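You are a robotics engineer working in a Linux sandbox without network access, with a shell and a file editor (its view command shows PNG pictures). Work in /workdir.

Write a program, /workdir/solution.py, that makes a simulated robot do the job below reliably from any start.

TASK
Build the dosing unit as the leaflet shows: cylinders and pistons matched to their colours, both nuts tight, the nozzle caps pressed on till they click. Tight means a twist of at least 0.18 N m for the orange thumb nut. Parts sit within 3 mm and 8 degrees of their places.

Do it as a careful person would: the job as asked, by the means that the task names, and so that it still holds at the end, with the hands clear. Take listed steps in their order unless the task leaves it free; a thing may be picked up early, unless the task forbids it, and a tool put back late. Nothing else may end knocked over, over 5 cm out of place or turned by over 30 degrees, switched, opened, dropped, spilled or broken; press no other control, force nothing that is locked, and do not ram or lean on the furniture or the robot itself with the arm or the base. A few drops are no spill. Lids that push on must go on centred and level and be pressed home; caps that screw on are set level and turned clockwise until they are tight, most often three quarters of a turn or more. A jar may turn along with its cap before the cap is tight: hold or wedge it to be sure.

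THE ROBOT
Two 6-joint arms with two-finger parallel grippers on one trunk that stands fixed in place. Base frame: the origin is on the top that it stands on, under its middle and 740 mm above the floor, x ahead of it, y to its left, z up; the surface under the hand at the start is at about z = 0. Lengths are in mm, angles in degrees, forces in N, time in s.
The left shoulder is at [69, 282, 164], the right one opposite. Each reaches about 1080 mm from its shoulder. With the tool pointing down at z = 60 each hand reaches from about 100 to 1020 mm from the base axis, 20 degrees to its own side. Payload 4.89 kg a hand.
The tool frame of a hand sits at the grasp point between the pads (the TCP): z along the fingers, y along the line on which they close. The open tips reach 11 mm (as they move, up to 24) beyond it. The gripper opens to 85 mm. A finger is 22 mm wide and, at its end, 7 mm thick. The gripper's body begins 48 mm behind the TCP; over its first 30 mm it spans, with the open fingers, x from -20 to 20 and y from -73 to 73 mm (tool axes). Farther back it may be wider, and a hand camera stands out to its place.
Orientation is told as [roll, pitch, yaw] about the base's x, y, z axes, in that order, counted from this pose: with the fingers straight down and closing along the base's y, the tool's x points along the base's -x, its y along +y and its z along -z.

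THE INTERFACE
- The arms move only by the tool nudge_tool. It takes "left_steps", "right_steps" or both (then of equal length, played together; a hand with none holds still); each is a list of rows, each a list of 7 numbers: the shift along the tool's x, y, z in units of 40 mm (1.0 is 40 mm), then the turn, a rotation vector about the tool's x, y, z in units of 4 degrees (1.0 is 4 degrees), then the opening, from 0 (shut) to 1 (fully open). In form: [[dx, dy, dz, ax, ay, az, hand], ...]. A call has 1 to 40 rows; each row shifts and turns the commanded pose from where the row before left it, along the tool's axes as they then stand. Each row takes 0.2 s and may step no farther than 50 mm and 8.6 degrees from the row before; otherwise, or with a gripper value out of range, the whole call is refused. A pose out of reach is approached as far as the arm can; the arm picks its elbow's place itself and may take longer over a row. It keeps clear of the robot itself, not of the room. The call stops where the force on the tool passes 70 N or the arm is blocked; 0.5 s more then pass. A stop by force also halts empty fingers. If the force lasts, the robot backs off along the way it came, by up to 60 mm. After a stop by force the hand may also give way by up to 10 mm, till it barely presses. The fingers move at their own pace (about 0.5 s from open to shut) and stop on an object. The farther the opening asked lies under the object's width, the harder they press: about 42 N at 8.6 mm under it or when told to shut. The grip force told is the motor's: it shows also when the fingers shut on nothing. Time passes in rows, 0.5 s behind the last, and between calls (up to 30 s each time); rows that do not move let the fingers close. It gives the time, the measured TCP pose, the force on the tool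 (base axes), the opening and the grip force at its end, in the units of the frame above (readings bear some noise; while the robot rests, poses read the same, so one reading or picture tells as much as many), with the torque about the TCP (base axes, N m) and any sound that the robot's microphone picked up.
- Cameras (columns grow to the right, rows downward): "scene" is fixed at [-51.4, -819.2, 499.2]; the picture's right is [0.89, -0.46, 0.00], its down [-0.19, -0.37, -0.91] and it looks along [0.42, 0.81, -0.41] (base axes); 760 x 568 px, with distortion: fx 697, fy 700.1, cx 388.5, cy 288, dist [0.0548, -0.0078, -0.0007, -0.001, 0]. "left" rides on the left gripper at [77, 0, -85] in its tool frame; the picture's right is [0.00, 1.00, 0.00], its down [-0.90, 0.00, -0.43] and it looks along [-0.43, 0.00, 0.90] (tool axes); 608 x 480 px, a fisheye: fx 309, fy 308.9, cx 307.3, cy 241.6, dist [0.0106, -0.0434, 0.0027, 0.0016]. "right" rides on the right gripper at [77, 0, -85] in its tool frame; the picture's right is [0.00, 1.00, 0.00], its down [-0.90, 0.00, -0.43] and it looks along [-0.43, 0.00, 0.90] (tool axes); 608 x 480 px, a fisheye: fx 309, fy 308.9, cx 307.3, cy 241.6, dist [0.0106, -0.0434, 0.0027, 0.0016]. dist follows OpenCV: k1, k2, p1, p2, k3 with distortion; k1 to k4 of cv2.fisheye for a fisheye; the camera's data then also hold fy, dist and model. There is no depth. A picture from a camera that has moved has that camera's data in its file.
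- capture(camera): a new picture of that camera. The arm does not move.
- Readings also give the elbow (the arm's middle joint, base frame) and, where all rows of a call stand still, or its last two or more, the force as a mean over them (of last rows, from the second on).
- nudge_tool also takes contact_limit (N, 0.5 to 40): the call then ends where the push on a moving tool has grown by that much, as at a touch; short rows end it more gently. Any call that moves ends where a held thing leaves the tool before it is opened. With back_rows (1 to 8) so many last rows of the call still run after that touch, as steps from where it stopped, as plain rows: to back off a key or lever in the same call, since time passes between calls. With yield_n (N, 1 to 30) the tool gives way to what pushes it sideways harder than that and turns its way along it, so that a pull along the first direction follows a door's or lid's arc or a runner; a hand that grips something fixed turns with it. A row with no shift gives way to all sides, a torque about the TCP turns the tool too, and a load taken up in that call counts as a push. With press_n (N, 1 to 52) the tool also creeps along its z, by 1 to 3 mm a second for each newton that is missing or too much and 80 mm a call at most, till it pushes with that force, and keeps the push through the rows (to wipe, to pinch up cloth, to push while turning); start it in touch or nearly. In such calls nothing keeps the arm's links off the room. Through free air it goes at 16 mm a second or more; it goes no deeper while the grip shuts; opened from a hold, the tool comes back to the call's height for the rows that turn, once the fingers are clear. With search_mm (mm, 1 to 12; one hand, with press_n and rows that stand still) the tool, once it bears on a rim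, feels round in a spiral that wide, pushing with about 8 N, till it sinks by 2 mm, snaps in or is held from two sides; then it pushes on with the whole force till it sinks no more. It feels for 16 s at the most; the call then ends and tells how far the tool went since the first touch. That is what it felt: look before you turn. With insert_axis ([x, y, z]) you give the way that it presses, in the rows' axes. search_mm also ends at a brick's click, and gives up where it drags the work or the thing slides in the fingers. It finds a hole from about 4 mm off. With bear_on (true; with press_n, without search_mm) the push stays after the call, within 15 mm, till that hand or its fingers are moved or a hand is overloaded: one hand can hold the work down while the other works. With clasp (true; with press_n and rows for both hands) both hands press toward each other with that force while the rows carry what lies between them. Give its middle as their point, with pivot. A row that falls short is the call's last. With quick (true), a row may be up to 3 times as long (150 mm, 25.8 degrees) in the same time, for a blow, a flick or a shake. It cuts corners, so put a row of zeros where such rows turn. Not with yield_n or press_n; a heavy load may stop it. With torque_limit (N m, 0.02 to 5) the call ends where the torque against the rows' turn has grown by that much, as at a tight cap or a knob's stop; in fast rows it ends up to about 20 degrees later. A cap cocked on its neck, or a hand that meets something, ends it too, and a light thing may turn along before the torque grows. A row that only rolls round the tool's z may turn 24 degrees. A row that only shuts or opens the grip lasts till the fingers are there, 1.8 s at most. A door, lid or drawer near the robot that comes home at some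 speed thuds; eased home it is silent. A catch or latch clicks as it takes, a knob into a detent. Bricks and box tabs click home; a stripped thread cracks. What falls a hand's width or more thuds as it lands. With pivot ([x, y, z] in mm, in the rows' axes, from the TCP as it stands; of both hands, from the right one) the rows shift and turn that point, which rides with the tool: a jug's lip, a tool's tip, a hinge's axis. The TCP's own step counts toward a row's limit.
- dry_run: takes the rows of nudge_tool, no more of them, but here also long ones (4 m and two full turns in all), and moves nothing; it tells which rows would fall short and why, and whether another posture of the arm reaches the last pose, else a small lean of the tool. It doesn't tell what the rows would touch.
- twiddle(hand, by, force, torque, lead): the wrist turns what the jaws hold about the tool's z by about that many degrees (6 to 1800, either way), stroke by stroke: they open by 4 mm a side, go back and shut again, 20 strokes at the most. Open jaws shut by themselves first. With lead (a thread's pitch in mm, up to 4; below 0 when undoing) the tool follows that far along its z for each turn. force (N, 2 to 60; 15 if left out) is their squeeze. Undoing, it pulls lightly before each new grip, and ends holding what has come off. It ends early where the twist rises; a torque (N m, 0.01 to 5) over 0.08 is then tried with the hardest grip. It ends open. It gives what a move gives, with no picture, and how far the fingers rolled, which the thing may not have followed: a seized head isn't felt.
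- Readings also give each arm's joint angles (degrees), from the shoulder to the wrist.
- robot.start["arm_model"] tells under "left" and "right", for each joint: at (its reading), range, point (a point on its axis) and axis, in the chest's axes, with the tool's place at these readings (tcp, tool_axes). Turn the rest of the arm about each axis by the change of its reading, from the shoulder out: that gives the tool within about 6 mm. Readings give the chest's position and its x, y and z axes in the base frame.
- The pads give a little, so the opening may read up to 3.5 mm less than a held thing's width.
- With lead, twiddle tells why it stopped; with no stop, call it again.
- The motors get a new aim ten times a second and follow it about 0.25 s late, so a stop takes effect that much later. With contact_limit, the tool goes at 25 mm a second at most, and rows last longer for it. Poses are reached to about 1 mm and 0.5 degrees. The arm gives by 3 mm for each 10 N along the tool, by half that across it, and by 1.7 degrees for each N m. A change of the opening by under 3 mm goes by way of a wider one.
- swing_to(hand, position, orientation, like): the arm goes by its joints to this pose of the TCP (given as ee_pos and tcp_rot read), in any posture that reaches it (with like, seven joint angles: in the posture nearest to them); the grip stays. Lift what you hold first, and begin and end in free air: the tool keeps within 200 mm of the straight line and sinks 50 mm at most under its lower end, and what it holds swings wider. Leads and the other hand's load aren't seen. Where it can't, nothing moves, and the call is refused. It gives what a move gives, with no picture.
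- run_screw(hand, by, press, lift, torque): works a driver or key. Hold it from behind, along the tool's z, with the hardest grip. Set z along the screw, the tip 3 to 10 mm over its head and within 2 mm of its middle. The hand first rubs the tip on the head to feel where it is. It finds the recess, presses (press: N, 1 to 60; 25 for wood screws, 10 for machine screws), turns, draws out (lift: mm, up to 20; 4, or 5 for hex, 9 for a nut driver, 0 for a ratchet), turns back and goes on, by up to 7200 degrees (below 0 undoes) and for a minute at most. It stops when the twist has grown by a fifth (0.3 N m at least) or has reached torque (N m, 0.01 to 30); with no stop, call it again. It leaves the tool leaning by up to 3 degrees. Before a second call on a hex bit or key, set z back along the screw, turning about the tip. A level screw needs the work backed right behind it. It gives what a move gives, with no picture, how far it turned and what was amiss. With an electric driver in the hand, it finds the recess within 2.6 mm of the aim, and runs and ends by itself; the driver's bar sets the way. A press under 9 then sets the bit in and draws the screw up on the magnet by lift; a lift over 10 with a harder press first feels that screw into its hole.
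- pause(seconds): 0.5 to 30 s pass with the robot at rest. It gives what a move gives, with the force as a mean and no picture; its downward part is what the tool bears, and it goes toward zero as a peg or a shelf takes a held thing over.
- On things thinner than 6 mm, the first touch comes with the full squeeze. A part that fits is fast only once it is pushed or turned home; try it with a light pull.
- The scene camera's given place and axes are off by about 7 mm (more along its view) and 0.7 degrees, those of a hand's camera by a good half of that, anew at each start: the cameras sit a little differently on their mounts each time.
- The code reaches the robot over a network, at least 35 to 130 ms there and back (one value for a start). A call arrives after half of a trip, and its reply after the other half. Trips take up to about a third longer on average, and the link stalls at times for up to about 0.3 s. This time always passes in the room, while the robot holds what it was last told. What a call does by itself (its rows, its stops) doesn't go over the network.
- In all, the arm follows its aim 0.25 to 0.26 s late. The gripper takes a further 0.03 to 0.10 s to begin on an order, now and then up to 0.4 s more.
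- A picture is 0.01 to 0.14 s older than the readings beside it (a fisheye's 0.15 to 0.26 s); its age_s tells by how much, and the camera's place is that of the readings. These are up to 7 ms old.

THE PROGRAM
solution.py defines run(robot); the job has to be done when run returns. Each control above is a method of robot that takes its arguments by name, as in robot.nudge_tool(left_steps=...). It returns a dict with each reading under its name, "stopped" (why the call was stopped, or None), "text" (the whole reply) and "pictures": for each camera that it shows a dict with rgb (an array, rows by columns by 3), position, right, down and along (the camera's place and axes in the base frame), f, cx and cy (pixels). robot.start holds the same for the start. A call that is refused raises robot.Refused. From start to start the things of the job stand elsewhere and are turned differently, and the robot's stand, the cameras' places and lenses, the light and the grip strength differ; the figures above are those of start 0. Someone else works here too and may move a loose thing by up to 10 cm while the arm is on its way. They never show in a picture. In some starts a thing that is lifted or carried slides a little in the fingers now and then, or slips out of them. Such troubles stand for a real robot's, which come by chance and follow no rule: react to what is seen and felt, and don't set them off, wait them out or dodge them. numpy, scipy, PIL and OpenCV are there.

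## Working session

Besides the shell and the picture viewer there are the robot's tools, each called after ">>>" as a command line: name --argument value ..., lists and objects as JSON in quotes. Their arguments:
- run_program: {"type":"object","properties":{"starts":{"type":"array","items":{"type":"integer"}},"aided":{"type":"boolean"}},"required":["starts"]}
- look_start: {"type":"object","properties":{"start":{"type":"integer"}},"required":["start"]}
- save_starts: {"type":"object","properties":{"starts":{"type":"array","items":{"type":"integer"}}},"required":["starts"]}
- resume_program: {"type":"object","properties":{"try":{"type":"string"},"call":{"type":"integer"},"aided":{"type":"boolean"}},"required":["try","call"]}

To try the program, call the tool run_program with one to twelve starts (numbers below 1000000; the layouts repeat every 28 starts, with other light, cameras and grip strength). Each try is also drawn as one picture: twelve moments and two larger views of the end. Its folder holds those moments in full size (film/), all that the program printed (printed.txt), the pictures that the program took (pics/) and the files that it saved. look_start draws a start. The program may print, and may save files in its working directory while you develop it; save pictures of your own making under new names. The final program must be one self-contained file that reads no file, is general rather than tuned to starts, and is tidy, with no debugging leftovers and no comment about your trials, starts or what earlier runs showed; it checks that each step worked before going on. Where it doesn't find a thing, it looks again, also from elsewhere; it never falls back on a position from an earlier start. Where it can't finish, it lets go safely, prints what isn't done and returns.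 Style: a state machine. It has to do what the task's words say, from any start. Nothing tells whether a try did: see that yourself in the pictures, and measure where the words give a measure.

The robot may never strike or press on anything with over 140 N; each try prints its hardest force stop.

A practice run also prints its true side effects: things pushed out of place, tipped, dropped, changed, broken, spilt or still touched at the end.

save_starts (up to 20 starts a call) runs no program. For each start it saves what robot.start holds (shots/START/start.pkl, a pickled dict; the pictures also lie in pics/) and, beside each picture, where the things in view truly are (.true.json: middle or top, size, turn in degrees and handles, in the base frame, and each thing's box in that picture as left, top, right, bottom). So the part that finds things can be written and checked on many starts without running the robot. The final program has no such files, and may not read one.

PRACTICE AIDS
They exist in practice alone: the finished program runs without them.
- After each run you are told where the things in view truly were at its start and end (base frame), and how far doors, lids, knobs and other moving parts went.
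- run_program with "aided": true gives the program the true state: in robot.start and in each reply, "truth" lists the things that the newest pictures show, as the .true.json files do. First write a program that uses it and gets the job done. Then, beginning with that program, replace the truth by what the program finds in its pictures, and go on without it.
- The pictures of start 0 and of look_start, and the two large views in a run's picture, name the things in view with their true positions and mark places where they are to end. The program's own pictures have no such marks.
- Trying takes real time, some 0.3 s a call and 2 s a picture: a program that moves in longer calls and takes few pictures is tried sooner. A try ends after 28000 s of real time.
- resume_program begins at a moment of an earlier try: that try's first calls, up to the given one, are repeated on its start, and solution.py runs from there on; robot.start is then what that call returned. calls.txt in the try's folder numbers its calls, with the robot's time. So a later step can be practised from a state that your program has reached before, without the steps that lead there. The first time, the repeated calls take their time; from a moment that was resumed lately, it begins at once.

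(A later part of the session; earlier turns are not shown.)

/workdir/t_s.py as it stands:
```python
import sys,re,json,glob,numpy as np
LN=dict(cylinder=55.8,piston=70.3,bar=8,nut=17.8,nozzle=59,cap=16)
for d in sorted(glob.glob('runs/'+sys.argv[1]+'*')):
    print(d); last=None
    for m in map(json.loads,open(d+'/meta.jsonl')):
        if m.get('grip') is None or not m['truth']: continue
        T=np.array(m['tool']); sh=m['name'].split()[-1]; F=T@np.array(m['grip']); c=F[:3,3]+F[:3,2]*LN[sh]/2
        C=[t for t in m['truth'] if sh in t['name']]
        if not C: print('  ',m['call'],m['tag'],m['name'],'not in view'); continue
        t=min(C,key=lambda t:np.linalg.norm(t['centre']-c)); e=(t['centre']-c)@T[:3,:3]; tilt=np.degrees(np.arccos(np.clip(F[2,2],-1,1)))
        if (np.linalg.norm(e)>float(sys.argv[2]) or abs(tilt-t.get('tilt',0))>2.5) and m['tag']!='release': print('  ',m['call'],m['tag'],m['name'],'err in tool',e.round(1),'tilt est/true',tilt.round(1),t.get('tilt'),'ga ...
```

>>> run_program --starts '[2801,2802,2804,2805,2806,2807,2808,2809,2810,2811,2812,2813]' --aided true

```text
start 2801: the program ran to its end; ended at 907 s after 307 calls; force stops 0; side effects: none; picture: runs/015_start2801/film.png
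truly, at the start (base frame, mm): red pump cylinder middle [484.0, 164.0, 28.0], turned -69.0 degrees; red piston middle [496.0, -188.0, 36.0], turned -127.0 degrees; filling nozzle middle [305.0, -34.0, 8.0], turned -157.0 degrees; green pump cylinder middle [324.0, 251.0, 28.0], turned 124.0 degrees; green piston middle [484.0, -295.0, 36.0], turned -91.0 degrees; filling nozzle middle [205.0, 69.0, 8.0], turned 67.0 degrees; yellow pump cylinder middle [398.0, 105.0, 28.0], turned 73.0 degrees; yellow piston middle [494.0, 44.0, 36.0], turned -138.0 degrees; filling nozzle middle [492.0, -88.0, 8.0], turned -163.0 degrees; black drive bar middle [275.0, -13.0, 16.0], turned -86.0 degrees; purple nozzle cap middle [132.0, -193.0, 8.0], turned 10.0 degrees; purple nozzle cap middle [306.0, -204.0, 8.0], turned 112.0 degrees; purple nozzle cap middle [218.0, -208.0, 8.0], turned 176.0 degrees; orange thumb nut middle [598.0, 192.0, 9.0], turned 77.0 degrees; orange thumb nut middle [478.0, 259.0, 9.0], turned 129.0 degrees; leaflet middle [636.0, -60.0, 133.0], turned -90.0 degrees
truly, at the end (base frame, mm): red pump cylinder middle [424.0, -6.0, 40.0], turned -99.0 degrees; red piston middle [424.0, -6.0, 58.0], turned -114.0 degrees; filling nozzle middle [357.0, -114.0, 62.0], turned -34.0 degrees; green pump cylinder middle [426.0, -59.0, 40.0], turned 79.0 degrees; green piston middle [426.0, -60.0, 58.0], turned -58.0 degrees; filling nozzle middle [357.0, -6.0, 62.0], turned 77.0 degrees; yellow pump cylinder middle [426.0, -114.0, 40.0], turned 58.0 degrees; yellow piston middle [426.0, -114.0, 58.0], turned -151.0 degrees; filling nozzle middle [357.0, -60.0, 62.0], turned 101.0 degrees; black drive bar middle [425.0, -60.0, 91.0], turned 90.0 degrees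; purple nozzle cap middle [357.0, -6.0, 90.0], turned 10.0 degrees; purple nozzle cap middle [357.0, -114.0, 90.0], turned 128.0 degrees; purple nozzle cap middle [357.0, -60.0, 90.0], turned 176.0 degrees; orange thumb nut middle [425.0, -158.0, 104.0], turned -100.0 degrees; orange thumb nut middle [425.0, 38.0, 104.0], turned 12.0 degrees; worn roller middle [427.0, -470.0, 11.0], turned 90.0 degrees
The dosing unit is built.

start 2802: the program ran to its end; ended at 1006 s after 312 calls; force stops 0; side effects: none; picture: runs/015_start2802/film.png
truly, at the start (base frame, mm): red pump cylinder middle [269.0, 383.0, 28.0], turned -133.0 degrees; red piston middle [371.0, -215.0, 36.0], turned 133.0 degrees; filling nozzle middle [368.0, 46.0, 8.0], turned 14.0 degrees; green pump cylinder middle [222.0, 44.0, 28.0], turned -64.0 degrees; green piston middle [115.0, -113.0, 36.0], turned 24.0 degrees; filling nozzle middle [453.0, -293.0, 8.0], turned 160.0 degrees; yellow pump cylinder middle [434.0, 370.0, 28.0], turned 161.0 degrees; yellow piston middle [373.0, -168.0, 36.0], turned -39.0 degrees; filling nozzle middle [25.0, -130.0, 8.0], turned -126.0 degrees; black drive bar middle [167.0, 100.0, 16.0], turned -90.0 degrees; purple nozzle cap middle [208.0, -9.0, 8.0], turned 21.0 degrees; purple nozzle cap middle [192.0, -155.0, 8.0], turned 102.0 degrees; purple nozzle cap middle [365.0, -94.0, 8.0], turned -42.0 degrees; orange thumb nut middle [303.0, 241.0, 9.0], turned 17.0 degrees; orange thumb nut middle [319.0, 314.0, 9.0], turned 153.0 degrees; leaflet middle [514.0, 20.0, 133.0], turned -86.0 degrees
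truly, at the end (base frame, mm): red pump cylinder middle [325.0, 94.0, 40.0], turned -149.0 degrees; red piston middle [325.0, 94.0, 58.0], turned 166.0 degrees; filling nozzle middle [368.0, 46.0, 8.0], turned 14.0 degrees; green pump cylinder middle [326.0, 40.0, 40.0], turned -93.0 degrees; green piston middle [326.0, 40.0, 58.0], turned 10.0 degrees; filling nozzle middle [257.0, 40.0, 62.0], turned 138.0 degrees; yellow pump cylinder middle [326.0, -13.0, 40.0], turned 101.0 degrees; yellow piston middle [326.0, -13.0, 58.0], turned -25.0 degrees; filling nozzle middle [258.0, 94.0, 62.0], turned 155.0 degrees; black drive bar middle [325.0, 40.0, 91.0], turned -90.0 degrees; purple nozzle cap middle [208.0, -9.0, 8.0], turned 21.0 degrees; purple nozzle cap middle [192.0, -155.0, 8.0], turned 102.0 degrees; purple nozzle cap middle [365.0, -94.0, 8.0], turned -42.0 degrees; orange thumb nut middle [325.0, 138.0, 104.0], turned -85.0 degrees; orange thumb nut middle [325.0, -58.0, 104.0], turned 35.0 degrees; leaflet middle [536.0, -620.0, 133.0], turned -90.0 degrees
the nozzle is not where it was seen
no grip was found for the nozzle
the nozzle is not where it was seen
no grip was found for the nozzle
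the nozzle is not where it was seen
Not done: nozzle, cap, cap, cap

start 2804: the program ran to its end; ended at 932 s after 294 calls; force stops 0; side effects: none; picture: runs/015_start2804/film.png
truly, at the start (base frame, mm): red pump cylinder middle [289.0, 213.0, 28.0], turned 15.0 degrees; red piston middle [395.0, -84.0, 36.0], turned 47.0 degrees; filling nozzle middle [154.0, -190.0, 8.0], turned 158.0 degrees; green pump cylinder middle [102.0, 135.0, 28.0], turned 32.0 degrees; green piston middle [250.0, -101.0, 36.0], turned -22.0 degrees; filling nozzle middle [187.0, -107.0, 8.0], turned 25.0 degrees; yellow pump cylinder middle [358.0, 243.0, 28.0], turned -153.0 degrees; yellow piston middle [467.0, -218.0, 36.0], turned 142.0 degrees; filling nozzle middle [291.0, -153.0, 8.0], turned -179.0 degrees; black drive bar middle [230.0, 126.0, 16.0], turned -88.0 degrees; purple nozzle cap middle [213.0, -200.0, 8.0], turned 128.0 degrees; purple nozzle cap middle [270.0, -238.0, 8.0], turned 2.0 degrees; purple nozzle cap middle [264.0, -44.0, 8.0], turned 10.0 degrees; orange thumb nut middle [340.0, 346.0, 9.0], turned 35.0 degrees; orange thumb nut middle [386.0, 193.0, 9.0], turned 178.0 degrees; leaflet middle [580.0, 77.0, 133.0], turned -91.0 degrees
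truly, at the end (base frame, mm): red pump cylinder middle [375.0, 95.0, 40.0], turned -15.0 degrees; red piston middle [375.0, 95.0, 58.0], turned 122.0 degrees; filling nozzle middle [307.0, 94.0, 62.0], turned 137.0 degrees; green pump cylinder middle [375.0, 41.0, 40.0], turned 63.0 degrees; green piston middle [375.0, 40.0, 58.0], turned -22.0 degrees; filling nozzle middle [307.0, 40.0, 62.0], turned 132.0 degrees; yellow pump cylinder middle [375.0, -13.0, 40.0], turned 178.0 degrees; yellow piston middle [375.0, -14.0, 58.0], turned 156.0 degrees; filling nozzle middle [307.0, -13.0, 62.0], turned 86.0 degrees; black drive bar middle [375.0, 40.0, 91.0], turned -90.0 degrees; purple nozzle cap middle [307.0, 40.0, 90.0], turned 144.0 degrees; purple nozzle cap middle [307.0, 94.0, 90.0], turned 32.0 degrees; purple nozzle cap middle [307.0, -13.0, 90.0], turned 40.0 degrees; orange thumb nut middle [375.0, 138.0, 104.0], turned -101.0 degrees; orange thumb nut middle [375.0, -58.0, 104.0], turned 18.0 degrees; leaflet middle [586.0, -620.0, 133.0], turned -90.0 degrees
The dosing unit is built.

start 2805: the program ran to its end; ended at 1121 s after 393 calls; force stops 0; side effects: none; picture: runs/015_start2805/film.png
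truly, at the start (base frame, mm): red pump cylinder middle [322.0, 130.0, 28.0], turned 153.0 degrees; red piston middle [324.0, -128.0, 36.0], turned 11.0 degrees; filling nozzle middle [461.0, -85.0, 27.0], turned -62.0 degrees; green pump cylinder middle [385.0, 132.0, 28.0], turned 54.0 degrees; green piston middle [286.0, -175.0, 36.0], turned -44.0 degrees; filling nozzle middle [266.0, -360.0, 8.0], turned 92.0 degrees; yellow pump cylinder middle [336.0, 334.0, 28.0], turned 179.0 degrees; yellow piston middle [210.0, -132.0, 36.0], turned -93.0 degrees; filling nozzle middle [477.0, -307.0, 8.0], turned -38.0 degrees; black drive bar middle [240.0, 51.0, 16.0], turned -78.0 degrees; purple nozzle cap middle [161.0, -189.0, 8.0], turned -80.0 degrees; purple nozzle cap middle [234.0, -188.0, 8.0], turned 8.0 degrees; purple nozzle cap middle [225.0, -263.0, 8.0], turned -79.0 degrees; orange thumb nut middle [532.0, 276.0, 9.0], turned -80.0 degrees; orange thumb nut middle [316.0, 205.0, 9.0], turned -117.0 degrees; leaflet middle [621.0, -49.0, 133.0], turned -89.0 degrees
truly, at the end (base frame, mm): red pump cylinder middle [425.0, -6.0, 40.0], turned 138.0 degrees; red piston middle [425.0, -6.0, 58.0], turned 41.0 degrees; filling nozzle middle [461.0, -85.0, 27.0], turned -62.0 degrees; green pump cylinder middle [425.0, -60.0, 40.0], turned 39.0 degrees; green piston middle [425.0, -60.0, 58.0], turned -47.0 degrees; filling nozzle middle [357.0, -60.0, 62.0], turned 68.0 degrees; yellow pump cylinder middle [425.0, -114.0, 40.0], turned 110.0 degrees; yellow piston middle [425.0, -114.0, 58.0], turned -109.0 degrees; filling nozzle middle [357.0, -6.0, 62.0], turned -63.0 degrees; black drive bar middle [425.0, -60.0, 91.0], turned -90.0 degrees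; purple nozzle cap middle [161.0, -189.0, 8.0], turned -80.0 degrees; purple nozzle cap middle [234.0, -188.0, 8.0], turned 8.0 degrees; purple nozzle cap middle [225.0, -263.0, 8.0], turned -79.0 degrees; orange thumb nut middle [425.0, -158.0, 104.0], turned 165.0 degrees; orange thumb nut middle [425.0, 38.0, 104.0], turned 137.0 degrees; worn roller middle [427.0, -470.0, 11.0], turned 90.0 degrees
transfer: the left arm did not get through: stopped in row 7 (left hand): the held thing left the tool; the commanded pose is now the measured one
transfer: the left arm did not get through: stopped in row 7 (left hand): the held thing left the tool; the commanded pose is now the measured one
the nozzle is not where it was seen
transfer: the right arm did not get through: stopped in row 1 (right hand): the held thing left the tool; the commanded pose is now the measured one
no grip was found for the nozzle
the nozzle was not found
Not done: nozzle, cap, cap, cap

start 2806: the program ran to its end; ended at 1716 s after 798 calls; force stops 0; side effects: none; picture: runs/015_start2806/film.png
truly, at the start (base frame, mm): red pump cylinder middle [404.0, 187.0, 28.0], turned -128.0 degrees; red piston middle [327.0, -99.0, 36.0], turned 23.0 degrees; filling nozzle middle [521.0, -174.0, 8.0], turned 150.0 degrees; green pump cylinder middle [208.0, 76.0, 28.0], turned 141.0 degrees; green piston middle [139.0, -243.0, 36.0], turned -11.0 degrees; filling nozzle middle [247.0, -268.0, 8.0], turned -81.0 degrees; yellow pump cylinder middle [527.0, 235.0, 28.0], turned 118.0 degrees; yellow piston middle [330.0, -146.0, 36.0], turned 142.0 degrees; filling nozzle middle [348.0, -187.0, 8.0], turned -75.0 degrees; black drive bar middle [267.0, 0.0, 16.0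], turned -90.0 degrees; purple nozzle cap middle [195.0, -47.0, 8.0], turned 36.0 degrees; purple nozzle cap middle [479.0, -323.0, 8.0], turned 52.0 degrees; purple nozzle cap middle [201.0, -103.0, 8.0], turned 69.0 degrees; orange thumb nut middle [485.0, -168.0, 9.0], turned 121.0 degrees; orange thumb nut middle [337.0, 165.0, 9.0], turned -132.0 degrees; leaflet middle [636.0, -60.0, 133.0], turned -90.0 degrees
truly, at the end (base frame, mm): red pump cylinder middle [426.0, -6.0, 40.0], turned -159.0 degrees; red piston middle [425.0, -6.0, 58.0], turned 63.0 degrees; filling nozzle middle [357.0, -6.0, 62.0], turned -110.0 degrees; green pump cylinder middle [425.0, -60.0, 40.0], turned 140.0 degrees; green piston middle [425.0, -60.0, 58.0], turned -41.0 degrees; filling nozzle middle [357.0, -60.0, 62.0], turned 81.0 degrees; yellow pump cylinder middle [425.0, -114.0, 40.0], turned 73.0 degrees; yellow piston middle [425.0, -114.0, 58.0], turned 175.0 degrees; filling nozzle middle [357.0, -114.0, 62.0], turned 169.0 degrees; black drive bar middle [424.0, -60.0, 91.0], turned -90.0 degrees; purple nozzle cap middle [357.0, -60.0, 90.0], turned 20.0 degrees; purple nozzle cap middle [357.0, -114.0, 90.0], turned 83.0 degrees; purple nozzle cap middle [357.0, -6.0, 90.0], turned 69.0 degrees; orange thumb nut middle [425.0, -158.0, 104.0], turned -177.0 degrees; orange thumb nut middle [425.0, 38.0, 104.0], turned 126.0 degrees; worn roller middle [427.0, -470.0, 11.0], turned 90.0 degrees
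insert: the cap does not go into its place
insert: the cap does not go into its place
insert: the cap does not go into its place
insert: the cap does not go into its place
insert: the cap does not go into its place
insert: the cap does not go into its place
The dosing unit is built.

start 2807: the program ran to its end; ended at 338 s after 120 calls; force stops 0; side effects: none; picture: runs/015_start2807/film.png
truly, at the start (base frame, mm): red pump cylinder middle [614.0, 238.0, 28.0], turned -163.0 degrees; red piston middle [321.0, -360.0, 36.0], turned -3.0 degrees; filling nozzle middle [226.0, -211.0, 8.0], turned -83.0 degrees; green pump cylinder middle [273.0, 173.0, 28.0], turned 173.0 degrees; green piston middle [150.0, -293.0, 36.0], turned -30.0 degrees; filling nozzle middle [306.0, -146.0, 8.0], turned 82.0 degrees; yellow pump cylinder middle [359.0, 190.0, 28.0], turned -169.0 degrees; yellow piston middle [155.0, -119.0, 36.0], turned 163.0 degrees; filling nozzle middle [454.0, -117.0, 8.0], turned 10.0 degrees; black drive bar middle [217.0, -26.0, 16.0], turned -92.0 degrees; purple nozzle cap middle [244.0, -308.0, 8.0], turned 33.0 degrees; purple nozzle cap middle [129.0, 40.0, 8.0], turned -154.0 degrees; purple nozzle cap middle [430.0, -296.0, 8.0], turned 129.0 degrees; orange thumb nut middle [415.0, 213.0, 9.0], turned 167.0 degrees; orange thumb nut middle [428.0, 115.0, 9.0], turned 26.0 degrees; leaflet middle [586.0, -10.0, 133.0], turned -90.0 degrees
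truly, at the end (base frame, mm): red pump cylinder middle [614.0, 238.0, 28.0], turned -163.0 degrees; red piston middle [321.0, -360.0, 36.0], turned -3.0 degrees; filling nozzle middle [226.0, -211.0, 8.0], turned -83.0 degrees; green pump cylinder middle [375.0, -10.0, 40.0], turned 159.0 degrees; green piston middle [150.0, -293.0, 36.0], turned -30.0 degrees; filling nozzle middle [306.0, -146.0, 8.0], turned 82.0 degrees; yellow pump cylinder middle [376.0, -64.0, 40.0], turned 162.0 degrees; yellow piston middle [155.0, -119.0, 36.0], turned 163.0 degrees; filling nozzle middle [454.0, -117.0, 8.0], turned 10.0 degrees; black drive bar middle [217.0, -26.0, 16.0], turned -92.0 degrees; purple nozzle cap middle [244.0, -308.0, 8.0], turned 33.0 degrees; purple nozzle cap middle [129.0, 40.0, 8.0], turned -154.0 degrees; purple nozzle cap middle [430.0, -296.0, 8.0], turned 129.0 degrees; orange thumb nut middle [415.0, 213.0, 9.0], turned 167.0 degrees; orange thumb nut middle [428.0, 115.0, 9.0], turned 26.0 degrees; steel rotor middle [437.0, -500.0, 19.0], turned 90.0 degrees
no grip was found for the red cylinder
no grip was found for the red cylinder
no grip was found for the red cylinder
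no grip was found for the red cylinder
Not done: red cylinder, yellow piston, green piston, red piston, drive bar, nut, nut, nozzle, nozzle, nozzle, cap, cap, cap

start 2808: the program ran to its end; ended at 1031 s after 366 calls; force stops 0; side effects: none; picture: runs/015_start2808/film.png
truly, at the start (base frame, mm): red pump cylinder middle [298.0, 192.0, 28.0], turned 78.0 degrees; red piston middle [401.0, -136.0, 36.0], turned 96.0 degrees; filling nozzle middle [414.0, -272.0, 8.0], turned 157.0 degrees; green pump cylinder middle [53.0, 115.0, 28.0], turned 81.0 degrees; green piston middle [371.0, -28.0, 36.0], turned 156.0 degrees; filling nozzle middle [402.0, -23.0, 8.0], turned 76.0 degrees; yellow pump cylinder middle [222.0, 37.0, 28.0], turned 90.0 degrees; yellow piston middle [84.0, 31.0, 36.0], turned 131.0 degrees; filling nozzle middle [201.0, -156.0, 8.0], turned 0.0 degrees; black drive bar middle [143.0, 86.0, 16.0], turned -89.0 degrees; purple nozzle cap middle [228.0, -84.0, 8.0], turned 67.0 degrees; purple nozzle cap middle [412.0, 94.0, 8.0], turned 27.0 degrees; purple nozzle cap middle [392.0, -210.0, 8.0], turned -79.0 degrees; orange thumb nut middle [386.0, 38.0, 9.0], turned -34.0 degrees; orange thumb nut middle [260.0, 273.0, 9.0], turned 87.0 degrees; leaflet middle [536.0, 40.0, 133.0], turned -90.0 degrees
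truly, at the end (base frame, mm): red pump cylinder middle [325.0, 95.0, 40.0], turned 49.0 degrees; red piston middle [325.0, 95.0, 58.0], turned 125.0 degrees; filling nozzle middle [257.0, 94.0, 62.0], turned 146.0 degrees; green pump cylinder middle [325.0, 40.0, 40.0], turned 96.0 degrees; green piston middle [325.0, 40.0, 58.0], turned -173.0 degrees; filling nozzle middle [258.0, 40.0, 62.0], turned 118.0 degrees; yellow pump cylinder middle [325.0, -14.0, 40.0], turned 58.0 degrees; yellow piston middle [325.0, -13.0, 58.0], turned -124.0 degrees; filling nozzle middle [257.0, -14.0, 62.0], turned 56.0 degrees; black drive bar middle [326.0, 40.0, 91.0], turned -90.0 degrees; purple nozzle cap middle [257.0, -14.0, 90.0], turned 67.0 degrees; purple nozzle cap middle [257.0, 94.0, 90.0], turned 41.0 degrees; purple nozzle cap middle [258.0, 40.0, 90.0], turned -50.0 degrees; orange thumb nut middle [325.0, -58.0, 104.0], turned -160.0 degrees; orange thumb nut middle [325.0, 138.0, 104.0], turned -14.0 degrees; leaflet middle [536.0, -620.0, 133.0], turned -90.0 degrees
The dosing unit is built.

start 2809: the program ran to its end; ended at 900 s after 283 calls; force stops 0; side effects: none; picture: runs/015_start2809/film.png
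truly, at the start (base frame, mm): red pump cylinder middle [491.0, 298.0, 28.0], turned 142.0 degrees; red piston middle [275.0, -69.0, 36.0], turned -130.0 degrees; filling nozzle middle [439.0, 56.0, 8.0], turned 161.0 degrees; green pump cylinder middle [368.0, 170.0, 28.0], turned 97.0 degrees; green piston middle [437.0, -206.0, 36.0], turned 166.0 degrees; filling nozzle middle [192.0, -276.0, 8.0], turned -67.0 degrees; yellow pump cylinder middle [549.0, 199.0, 28.0], turned 10.0 degrees; yellow piston middle [141.0, -194.0, 36.0], turned -29.0 degrees; filling nozzle middle [284.0, -364.0, 8.0], turned -131.0 degrees; black drive bar middle [187.0, 29.0, 16.0], turned -105.0 degrees; purple nozzle cap middle [442.0, -304.0, 8.0], turned 19.0 degrees; purple nozzle cap middle [139.0, -132.0, 8.0], turned -121.0 degrees; orange thumb nut middle [416.0, 282.0, 9.0], turned -77.0 degrees; orange thumb nut middle [313.0, 244.0, 9.0], turned 109.0 degrees; leaflet middle [586.0, -60.0, 133.0], turned -90.0 degrees; grey parts block middle [334.0, -291.0, 14.0], turned -93.0 degrees
truly, at the end (base frame, mm): red pump cylinder middle [375.0, -6.0, 40.0], turned 97.0 degrees; red piston middle [375.0, -6.0, 58.0], turned -84.0 degrees; filling nozzle middle [307.0, -114.0, 62.0], turned 57.0 degrees; green pump cylinder middle [375.0, -60.0, 40.0], turned 66.0 degrees; green piston middle [375.0, -60.0, 58.0], turned 178.0 degrees; filling nozzle middle [307.0, -60.0, 62.0], turned 94.0 degrees; yellow pump cylinder middle [376.0, -114.0, 40.0], turned -111.0 degrees; yellow piston middle [375.0, -114.0, 58.0], turned -28.0 degrees; filling nozzle middle [284.0, -364.0, 8.0], turned -131.0 degrees; black drive bar middle [374.0, -60.0, 91.0], turned -90.0 degrees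; purple nozzle cap middle [442.0, -304.0, 8.0], turned 19.0 degrees; purple nozzle cap middle [128.0, -315.0, 8.0], turned 116.0 degrees; purple nozzle cap middle [139.0, -132.0, 8.0], turned -121.0 degrees; orange thumb nut middle [375.0, -158.0, 104.0], turned 168.0 degrees; orange thumb nut middle [375.0, 38.0, 104.0], turned 8.0 degrees; worn roller middle [377.0, -470.0, 11.0], turned 90.0 degrees
no grip was found for the nozzle
no grip was found for the nozzle
no grip was found for the nozzle
no grip was found for the nozzle
Not done: nozzle, cap, cap, cap

start 2810: the program ran to its end; ended at 1048 s after 333 calls; force stops 0; side effects: none; picture: runs/015_start2810/film.png
truly, at the start (base frame, mm): red pump cylinder middle [385.0, 116.0, 28.0], turned -141.0 degrees; red piston middle [500.0, -179.0, 36.0], turned 169.0 degrees; filling nozzle middle [306.0, -213.0, 8.0], turned 0.0 degrees; green pump cylinder middle [206.0, 79.0, 28.0], turned -78.0 degrees; green piston middle [494.0, -286.0, 36.0], turned -11.0 degrees; filling nozzle middle [230.0, -129.0, 8.0], turned -91.0 degrees; yellow pump cylinder middle [369.0, 222.0, 28.0], turned -20.0 degrees; yellow piston middle [252.0, -312.0, 36.0], turned 170.0 degrees; filling nozzle middle [327.0, -35.0, 8.0], turned -164.0 degrees; black drive bar middle [270.0, 11.0, 16.0], turned -91.0 degrees; purple nozzle cap middle [473.0, 93.0, 8.0], turned 47.0 degrees; purple nozzle cap middle [513.0, -108.0, 8.0], turned -118.0 degrees; purple nozzle cap middle [162.0, -205.0, 8.0], turned -78.0 degrees; orange thumb nut middle [503.0, -31.0, 9.0], turned 33.0 degrees; orange thumb nut middle [582.0, 215.0, 9.0], turned -114.0 degrees; leaflet middle [636.0, -60.0, 133.0], turned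 -90.0 degrees
truly, at the end (base frame, mm): red pump cylinder middle [426.0, -6.0, 40.0], turned -156.0 degrees; red piston middle [425.0, -6.0, 58.0], turned -177.0 degrees; filling nozzle middle [357.0, -60.0, 62.0], turned 57.0 degrees; green pump cylinder middle [425.0, -60.0, 40.0], turned -78.0 degrees; green piston middle [425.0, -60.0, 58.0], turned 19.0 degrees; filling nozzle middle [357.0, -6.0, 62.0], turned 107.0 degrees; yellow pump cylinder middle [426.0, -114.0, 40.0], turned -56.0 degrees; yellow piston middle [426.0, -114.0, 58.0], turned -94.0 degrees; filling nozzle middle [327.0, -35.0, 8.0], turned -164.0 degrees; black drive bar middle [425.0, -60.0, 91.0], turned -90.0 degrees; purple nozzle cap middle [473.0, 93.0, 8.0], turned 47.0 degrees; purple nozzle cap middle [513.0, -108.0, 8.0], turned -118.0 degrees; purple nozzle cap middle [162.0, -205.0, 8.0], turned -78.0 degrees; orange thumb nut middle [425.0, 38.0, 104.0], turned -44.0 degrees; orange thumb nut middle [425.0, -158.0, 104.0], turned 158.0 degrees; worn roller middle [427.0, -470.0, 11.0], turned 90.0 degrees
insert: the yellow piston does not go into its place
the nozzle is not where it was seen
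no grip was found for the nozzle
the nozzle is not where it was seen
Not done: nozzle, cap, cap, cap

start 2811: the program ran to its end; ended at 1114 s after 394 calls; force stops 0; side effects: none; picture: runs/015_start2811/film.png
truly, at the start (base frame, mm): red pump cylinder middle [196.0, 99.0, 28.0], turned -117.0 degrees; red piston middle [395.0, -191.0, 36.0], turned -172.0 degrees; filling nozzle middle [386.0, -28.0, 8.0], turned -137.0 degrees; green pump cylinder middle [278.0, 96.0, 28.0], turned 59.0 degrees; filling nozzle middle [349.0, -241.0, 8.0], turned -55.0 degrees; yellow pump cylinder middle [269.0, 266.0, 28.0], turned -113.0 degrees; yellow piston middle [225.0, -179.0, 36.0], turned -1.0 degrees; filling nozzle middle [225.0, -229.0, 8.0], turned -12.0 degrees; black drive bar middle [166.0, -54.0, 16.0], turned -95.0 degrees; purple nozzle cap middle [397.0, -120.0, 8.0], turned 145.0 degrees; purple nozzle cap middle [194.0, -301.0, 8.0], turned -11.0 degrees; orange thumb nut middle [394.0, 30.0, 9.0], turned -88.0 degrees; orange thumb nut middle [337.0, 53.0, 9.0], turned -1.0 degrees; leaflet middle [528.0, -115.0, 133.0], turned -91.0 degrees; grey parts block middle [297.0, -350.0, 14.0], turned -90.0 degrees; roller middle [367.0, -460.0, 11.0], turned 90.0 degrees
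truly, at the end (base frame, mm): red pump cylinder middle [325.0, -56.0, 40.0], turned -115.0 degrees; red piston middle [325.0, -56.0, 58.0], turned -159.0 degrees; filling nozzle middle [257.0, -110.0, 62.0], turned 11.0 degrees; green pump cylinder middle [325.0, -110.0, 40.0], turned 43.0 degrees; green piston middle [325.0, -110.0, 58.0], turned 65.0 degrees; filling nozzle middle [258.0, -164.0, 62.0], turned 42.0 degrees; yellow pump cylinder middle [325.0, -164.0, 40.0], turned -173.0 degrees; yellow piston middle [326.0, -164.0, 58.0], turned 29.0 degrees; filling nozzle middle [257.0, -56.0, 62.0], turned 26.0 degrees; black drive bar middle [326.0, -110.0, 91.0], turned -90.0 degrees; purple nozzle cap middle [258.0, -164.0, 90.0], turned 130.0 degrees; purple nozzle cap middle [257.0, -110.0, 90.0], turned 20.0 degrees; purple nozzle cap middle [257.0, -56.0, 90.0], turned 139.0 degrees; orange thumb nut middle [325.0, -12.0, 104.0], turned -170.0 degrees; orange thumb nut middle [325.0, -208.0, 104.0], turned -152.0 degrees; roller middle [397.0, -520.0, 11.0], turned 90.0 degrees
the nozzle is not where it was seen
The dosing unit is built.

start 2812: the program ran to its end; ended at 1231 s after 462 calls; force stops 0; side effects: none; picture: runs/015_start2812/film.png
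truly, at the start (base frame, mm): red pump cylinder middle [261.0, 108.0, 28.0], turned 149.0 degrees; red piston middle [327.0, -139.0, 36.0], turned -115.0 degrees; filling nozzle middle [283.0, -369.0, 8.0], turned 34.0 degrees; green pump cylinder middle [318.0, 122.0, 28.0], turned 112.0 degrees; green piston middle [154.0, -354.0, 36.0], turned 12.0 degrees; filling nozzle middle [470.0, -280.0, 8.0], turned 36.0 degrees; yellow pump cylinder middle [606.0, 175.0, 28.0], turned 68.0 degrees; yellow piston middle [164.0, -216.0, 36.0], turned 108.0 degrees; filling nozzle middle [120.0, -267.0, 8.0], turned -87.0 degrees; black drive bar middle [271.0, -65.0, 16.0], turned -87.0 degrees; purple nozzle cap middle [136.0, -93.0, 8.0], turned -176.0 degrees; purple nozzle cap middle [194.0, -119.0, 8.0], turned -98.0 degrees; purple nozzle cap middle [324.0, -303.0, 8.0], turned 50.0 degrees; orange thumb nut middle [361.0, 185.0, 9.0], turned -129.0 degrees; orange thumb nut middle [425.0, 265.0, 9.0], turned 47.0 degrees; leaflet middle [615.0, -106.0, 133.0], turned -88.0 degrees
truly, at the end (base frame, mm): red pump cylinder middle [425.0, -55.0, 40.0], turned 133.0 degrees; red piston middle [426.0, -55.0, 58.0], turned -87.0 degrees; filling nozzle middle [357.0, -56.0, 62.0], turned 77.0 degrees; green pump cylinder middle [426.0, -110.0, 40.0], turned 100.0 degrees; green piston middle [426.0, -110.0, 58.0], turned 14.0 degrees; filling nozzle middle [357.0, -110.0, 62.0], turned 102.0 degrees; yellow pump cylinder middle [425.0, -164.0, 40.0], turned 41.0 degrees; yellow piston middle [426.0, -164.0, 58.0], turned 64.0 degrees; filling nozzle middle [120.0, -267.0, 8.0], turned -87.0 degrees; black drive bar middle [426.0, -110.0, 91.0], turned -90.0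 degrees; purple nozzle cap middle [136.0, -93.0, 8.0], turned -176.0 degrees; purple nozzle cap middle [194.0, -119.0, 8.0], turned -98.0 degrees; purple nozzle cap middle [324.0, -303.0, 8.0], turned 50.0 degrees; orange thumb nut middle [425.0, -208.0, 104.0], turned 130.0 degrees; orange thumb nut middle [425.0, -12.0, 104.0], turned -71.0 degrees; amber pump guard middle [272.0, -770.0, 4.0], turned -90.0 degrees
the yellow cylinder is not where it was seen
transfer: there is no free way to carry the yellow cylinder
transfer: there is no free way to carry the yellow cylinder
insert: the yellow cylinder does not go into its place
grasp: the right arm did not get through: it fell short
approach: the right arm did not get through: it fell short
grasp: the left arm did not get through: it fell short
grasp: the fingers shut to 0 mm instead of holding the nozzle
the nozzle is not where it was seen
grasp: the left arm did not get through: it fell short
let_go: the left arm did not get through: it fell short
the right arm did not get through: it fell short
Not done: nozzle, cap, cap, cap

start 2813: the program ran to its end; ended at 333 s after 167 calls; force stops 0; side effects: none; picture: runs/015_start2813/film.png
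truly, at the start (base frame, mm): red pump cylinder middle [549.0, 200.0, 28.0], turned 63.0 degrees; red piston middle [235.0, -297.0, 36.0], turned 14.0 degrees; filling nozzle middle [448.0, -397.0, 8.0], turned 168.0 degrees; green pump cylinder middle [114.0, 33.0, 28.0], turned 114.0 degrees; green piston middle [74.0, -277.0, 10.0], turned 23.0 degrees; filling nozzle middle [160.0, -243.0, 8.0], turned 139.0 degrees; yellow pump cylinder middle [358.0, 259.0, 28.0], turned 109.0 degrees; yellow piston middle [430.0, -254.0, 36.0], turned 157.0 degrees; filling nozzle middle [179.0, -168.0, 8.0], turned 177.0 degrees; black drive bar middle [254.0, 5.0, 16.0], turned -108.0 degrees; purple nozzle cap middle [140.0, -77.0, 8.0], turned 50.0 degrees; purple nozzle cap middle [441.0, -196.0, 8.0], turned -74.0 degrees; purple nozzle cap middle [173.0, 20.0, 8.0], turned 154.0 degrees; orange thumb nut middle [200.0, 199.0, 9.0], turned -119.0 degrees; orange thumb nut middle [439.0, -105.0, 9.0], turned -124.0 degrees; leaflet middle [586.0, -110.0, 133.0], turned -90.0 degrees
truly, at the end (base frame, mm): red pump cylinder middle [375.0, -55.0, 40.0], turned 32.0 degrees; red piston middle [376.0, -55.0, 58.0], turned 43.0 degrees; filling nozzle middle [448.0, -397.0, 8.0], turned 168.0 degrees; green pump cylinder middle [375.0, -111.0, 40.0], turned 84.0 degrees; green piston middle [287.0, 269.0, 10.0], turned -151.0 degrees; filling nozzle middle [160.0, -243.0, 8.0], turned 139.0 degrees; yellow pump cylinder middle [376.0, -164.0, 40.0], turned 61.0 degrees; yellow piston middle [376.0, -164.0, 58.0], turned 171.0 degrees; filling nozzle middle [179.0, -168.0, 8.0], turned 177.0 degrees; black drive bar middle [254.0, 5.0, 16.0], turned -108.0 degrees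; purple nozzle cap middle [140.0, -77.0, 8.0], turned 50.0 degrees; purple nozzle cap middle [441.0, -196.0, 8.0], turned -74.0 degrees; purple nozzle cap middle [173.0, 20.0, 8.0], turned 154.0 degrees; orange thumb nut middle [200.0, 199.0, 9.0], turned -119.0 degrees; orange thumb nut middle [439.0, -105.0, 9.0], turned -124.0 degrees; worn roller middle [377.0, -520.0, 11.0], turned 90.0 degrees
transfer: the right arm did not get through: it fell short
transfer: the right arm did not get through: it fell short
let_go: the right arm did not get through: it fell short
Not done: green piston, drive bar, nut, nut, nozzle, nozzle, nozzle, cap, cap, cap
```

```bash
cd /workdir && python3 t_s.py 015 1.5 | cut -c1-130 | awk '!/^runs/{k=$3$4; if(k==last){c++; if(c>2) next} else c=0; last=k} {print}' | head -70; grep -h "insert" runs/015*/log.txt | grep "^insert" | awk '{n=($2=="cap"||$2=="nut"||$2=="nozzle")?$2:$3; t[n]++} END{for(k in t) print k,t[k]}'
```

```text
runs/015_start2801
runs/015_start2802
runs/015_start2804
runs/015_start2805
   59 recover yellow cylinder err in tool [ 1.2  0.3 49.5] tilt est/true 0.0 0 gap 0.3
   167 recover drive bar err in tool [-1.4 -6.9 50.6] tilt est/true 0.3 0 gap 0.0
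   318 transfer nozzle err in tool [-1.   0.5 -1.3] tilt est/true 0.4 0 gap 16.0
   342 recover nozzle err in tool [ 58.3 -67.1  26.8] tilt est/true 90.0 90 gap 0.0
runs/015_start2806
   152 transfer drive bar err in tool [-0.7 -0.6  2.2] tilt est/true 0.1 1 gap 25.7
   262 transfer nozzle err in tool [-0.1  0.5  1.4] tilt est/true 90.0 90 gap 15.7
   322 grasp cap err in tool [ 0.9 -0.4  0.2] tilt est/true 90.0 0 gap 15.7
   325 transfer cap err in tool [ 0.5 -0.   0.2] tilt est/true 0.0 90 gap 15.7
   328 insert cap err in tool [ 0.8  0.1 -0.1] tilt est/true 0.3 91 gap 15.7
runs/015_start2807
runs/015_start2808
   248 grasp nozzle err in tool [ 0.2  0.1 -2.1] tilt est/true 90.0 95 gap 4.0
   251 transfer nozzle err in tool [ 0.1  0.5 -1.6] tilt est/true 89.8 95 gap 4.0
runs/015_start2809
runs/015_start2810
   106 transfer yellow piston err in tool [-1.9  0.   7.7] tilt est/true 0.0 1 gap 21.6
   109 insert yellow piston err in tool [-1.8 -0.   7. ] tilt est/true 0.0 0 gap 21.6
   113 insert yellow piston err in tool [-1.6  0.2  6.9] tilt est/true 0.0 0 gap 21.6
runs/015_start2811
   317 grasp nozzle err in tool [-2.  -0.  -1.7] tilt est/true 89.8 95 gap 16.1
   320 transfer nozzle err in tool [-2.   0.4 -2.3] tilt est/true 89.9 95 gap 16.1
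runs/015_start2812
   92 transfer yellow cylinder err in tool [2. 0. 3.] tilt est/true 0.0 0 gap 29.1
   96 insert yellow cylinder err in tool [ 1.3 -0.   3.4] tilt est/true 0.4 0 gap 29.1
   101 insert yellow cylinder err in tool [ 1.6 -0.1  3.2] tilt est/true 0.1 0 gap 29.1
runs/015_start2813
   138 grasp green piston err in tool [-1.8 -0.2  0.6] tilt est/true 83.8 84 gap 21.6
cap 93
nut 24
piston 46
cylinder 48
nozzle 37
bar 10
```

```bash
cd /workdir && f(){ grep -v "^   lead\|^PRINT\|^recheck\|^   seat\|bar lead\|took" runs/015_start$1/log.txt | sed -n "$2" | cut -c1-${3:-170}; }; echo 2805; f 2805 '/^==/,$p' | grep -v "nudge \[0. 0. 0.\]\|twiddle" ; echo 2806;  f 2806 '/== t.*bar/,$p' | grep -v twiddle | awk '/^insert cap/{c++; if(c>2) next} /^==/{c=0} {print}' | head -50
```

```text
2805
== t93 call 50 yellow cylinder [335.94 334.34  39.15] left c3 slant 0 g14/8 lift 0.0 to [ 425.06 -114.03   12.  ]
    58 nudge_tool stopped in row 7 (left hand): the held thing left the tool; the commanded pose is now the measured one [336.6, 333.8, 110.5] 0.3 
!! SETBACK in transfer: the left arm did not get through: stopped in row 7 (left hand): the held thing left the tool; the commanded pose is now the measured one
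** recover done t136 call 59
** find done t150 call 67
== t150 call 67 yellow cylinder [336.13 334.52  39.15] left c3 slant 15 g14/8 lift 0.0 to [ 425.06 -114.03   12.  ]
   other 0.83 0.77 [335.86 334.37  39.15] [0. 0. 1.]
== t176 call 82 green cylinder [384.46 131.81  39.15] left c2 slant 0 g14/8 lift 0.0 to [425.04 -60.03  12.  ]
== t204 call 96 red cylinder [321.45 129.93  39.15] left c2 slant 0 g14/8 lift 0.0 to [425.02  -6.03  12.  ]
== t231 call 111 yellow piston [ 210.79 -131.61   55.6 ] right c4 slant 0 g14/8 lift 3.0 to [ 425.06 -114.03   22.  ]
== t264 call 128 green piston [ 286.65 -174.93   55.6 ] right c4 slant 0 g14/8 lift 3.0 to [425.04 -60.03  22.  ]
== t292 call 144 red piston [ 324.02 -127.87   55.6 ] right c4 slant 0 g14/8 lift 3.0 to [425.02  -6.03  22.  ]
== t316 call 158 drive bar [239.96  51.5   15.65] left c3 slant 0 g14/8 lift 0.0 to [425.04 -60.03  87.  ]
    166 nudge_tool stopped in row 7 (left hand): the held thing left the tool; the commanded pose is now the measured one [239.2, 51.1, 83.7] 0.0 
!! SETBACK in transfer: the left arm did not get through: stopped in row 7 (left hand): the held thing left the tool; the commanded pose is now the measured one
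** recover done t334 call 167
** find done t346 call 175
== t346 call 175 drive bar [232.5   47.75  16.3 ] right c4 slant 0 g14/8 lift 0.0 to [425.04 -60.03  87.  ]
== t379 call 191 nut [315.25 205.18  11.7 ] left c3 slant 0 g14/8 lift 0.0 to [425.01  37.97  95.  ]
== t565 call 213 nut [531.71 275.99  11.7 ] left c3 slant 0 g14/8 lift 0.0 to [ 425.07 -158.03   95.  ]
** find done t759 call 239
** find done t773 call 245
** find done t814 call 267
** find done t842 call 275
** find done t868 call 281
** find done t912 call 303
** find done t927 call 309
== t927 call 309 nozzle [ 278.25 -360.66    7.9 ] right c17 slant -45 g14/8 lift 15.0 to [357.04 -60.05  32.  ]
== t958 call 324 nozzle [ 497.65 -471.91    7.9 ] right c18 slant -45 g14/8 lift 15.0 to [ 357.06 -114.05   32.  ]
   other 0.41 0.41 [ 491.94 -473.28    7.9 ] [0.88 0.47 0.  ]
** find done t984 call 332
== t984 call 332 nozzle [ 470.06 -317.2     7.9 ] right c33 slant 65 g8/8 lift 12.0 to [357.02  -6.05  32.  ]
    341 nudge_tool stopped in row 1 (right hand): the held thing left the tool; the commanded pose is now the measured one [466.4, -320.7, 77.7] 0.0 
!! SETBACK in transfer: the right arm did not get through: stopped in row 1 (right hand): the held thing left the tool; the commanded pose is now the measured one
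** recover done t1002 call 342
** find done t1017 call 350
== t1017 call 350 nozzle [ 508.32 -369.52    7.9 ] right c20 slant -65 g14/8 lift 12.0 to [357.02  -6.05  32.  ]
** find done t1071 call 370
** find done t1113 call 392
** finish done t1121 call 393
2806
== t286 call 139 drive bar [267.04  -0.18  15.85] left c4 slant 0 g14/8 lift 0.0 to [425.07 -60.07  87.  ]
insert drive bar nudge [0. 0. 0.] height 2.1 lift 0.0 off [-0.67  0.33] 
== t318 call 158 nut [336.88 165.23  11.7 ] left c3 slant 0 g14/8 lift 0.0 to [425.07  37.93  95.  ]
insert nut nudge [0. 0. 0.] height 7.5 lift 0.0 off [ 0.24 -0.36] 
insert nut nudge [0. 0. 0.] height 5.6 lift 0.0 off [-0.12 -0.11] 
== t504 call 181 nut [ 484.54 -168.06   11.7 ] right c8 slant 0 g14/8 lift 0.0 to [ 425.07 -158.07   95.  ]
insert nut nudge [0. 0. 0.] height 5.7 lift 0.0 off [-0.36 -0.05] 
** find done t682 call 205
== t682 call 205 nozzle [ 514.19 -184.86    7.9 ] right c20 slant -45 g14/8 lift 15.0 to [357.07  -6.07  32.  ]
insert nozzle nudge [0. 0. 0.] height 15.1 lift 15.0 off [0.18 0.55] 
== t720 call 221 nozzle [ 234.27 -269.7     7.9 ] right c4 slant 105 g14/8 lift 0.0 to [345.  227.    7.9]
insert nozzle nudge [0. 0. 0.] height -0.1 lift 0.0 off [-0.28  0.39] 
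   other 1.0 0.72 [340.4  185.31   7.9 ] [-0.02 -1.    0.  ]
== t756 call 235 nozzle [340.4  185.31   7.9 ] left c17 slant -45 g14/8 lift 15.0 to [357.07 -60.07  32.  ]
insert nozzle nudge [0. 0. 0.] height 13.7 lift 15.0 off [ 0.55 -0.23] 
== t792 call 252 nozzle [ 335.43 -190.03    7.9 ] right c15 slant F g14/8 lift 0.0 to [387.  185.    7.9]
insert nozzle nudge [0. 0. 0.] height 1.0 lift 0.0 off [0.06 0.12] 
== t836 call 268 nozzle [344.94 185.88   7.9 ] left c21 slant 65 g14/8 lift 12.0 to [ 357.07 -114.07   32.  ]
insert nozzle nudge [0. 0. 0.] height 10.5 lift 12.0 off [ 0.4  -0.11] 
== t870 call 283 cap [194.89 -47.49   7.8 ] right c3 slant 0 g14/8 lift 0.0 to [357.07 -60.07  82.3 ]
insert cap nudge [0. 0. 0.] height -0.3 lift 0.0 off [-0.18 -0.14] snap
== t901 call 300 cap [ 200.9  -102.91    7.8 ] right c3 slant 0 g14/8 lift 0.0 to [357.07  -6.07  82.3 ]
insert cap nudge [0. 0. 0.] height -0.3 lift 0.0 off [0.1  0.04] snap
== t924 call 316 cap [ 478.28 -322.13    7.8 ] right c19 slant -65 g14/8 lift 0.0 to [ 357.07 -114.07   82.3 ]
insert cap nudge [0. 0. 0.] height 9.3 lift 0.0 off [-0.56 -0.03] 
insert cap nudge [0. 0. 0.] height 9.6 lift 0.0 off [ 0.3 -0. ] 
!! SETBACK in insert: the cap does not go into its place
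** recover done t1024 call 382
== t1040 call 390 cap [ 478.17 -323.46    7.8 ] right c19 slant 65 g14/8 lift 0.0 to [ 357.07 -114.07   82.3 ]
insert cap nudge [0. 0. 0.] height 8.8 lift 0.0 off [0.44 0.26] 
insert cap nudge [0. 0. 0.] height 8.8 lift 0.0 off [0.26 0.16] 
!! SETBACK in insert: the cap does not go into its place
** recover done t1142 call 454
== t1160 call 463 cap [ 477.8  -322.19    7.8 ] left c20 slant 65 g14/8 lift 0.0 to [ 357.07 -114.07   82.3 ]
insert cap nudge [0. 0. 0.] height 9.3 lift 0.0 off [-0.03 -0.96] 
insert cap nudge [0. 0. 0.] height 9.0 lift 0.0 off [-0.29  0.03] 
!! SETBACK in insert: the cap does not go into its place
** recover done t1270 call 534
== t1285 call 542 cap [ 475.93 -320.81    7.8 ] right c23 slant 55 g14/8 lift 0.0 to [ 357.07 -114.07   82.3 ]
insert cap nudge [0. 0. 0.] height 8.8 lift 0.0 off [0.25 0.47] 
insert cap nudge [0. 0. 0.] height 8.8 lift 0.0 off [-0.54  0.93] 
!! SETBACK in insert: the cap does not go into its place
** recover done t1398 call 613
== t1414 call 621 cap [ 474.58 -319.55    7.8 ] right c24 slant -55 g14/8 lift 0.0 to [ 357.07 -114.07   82.3 ]
insert cap nudge [0. 0. 0.] height 8.4 lift 0.0 off [-0.07  1.33] 
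insert cap nudge [0. 0. 0.] height 8.4 lift 0.0 off [-0.1   0.95] 
!! SETBACK in insert: the cap does not go into its place
** recover done t1519 call 688
== t1537 call 697 cap [ 475.31 -319.43    7.8 ] left c24 slant 55 g14/8 lift 0.0 to [ 357.07 -114.07   82.3 ]
insert cap nudge [0. 0. 0.] height 8.7 lift 0.0 off [ 0.37 -0.63] 
```

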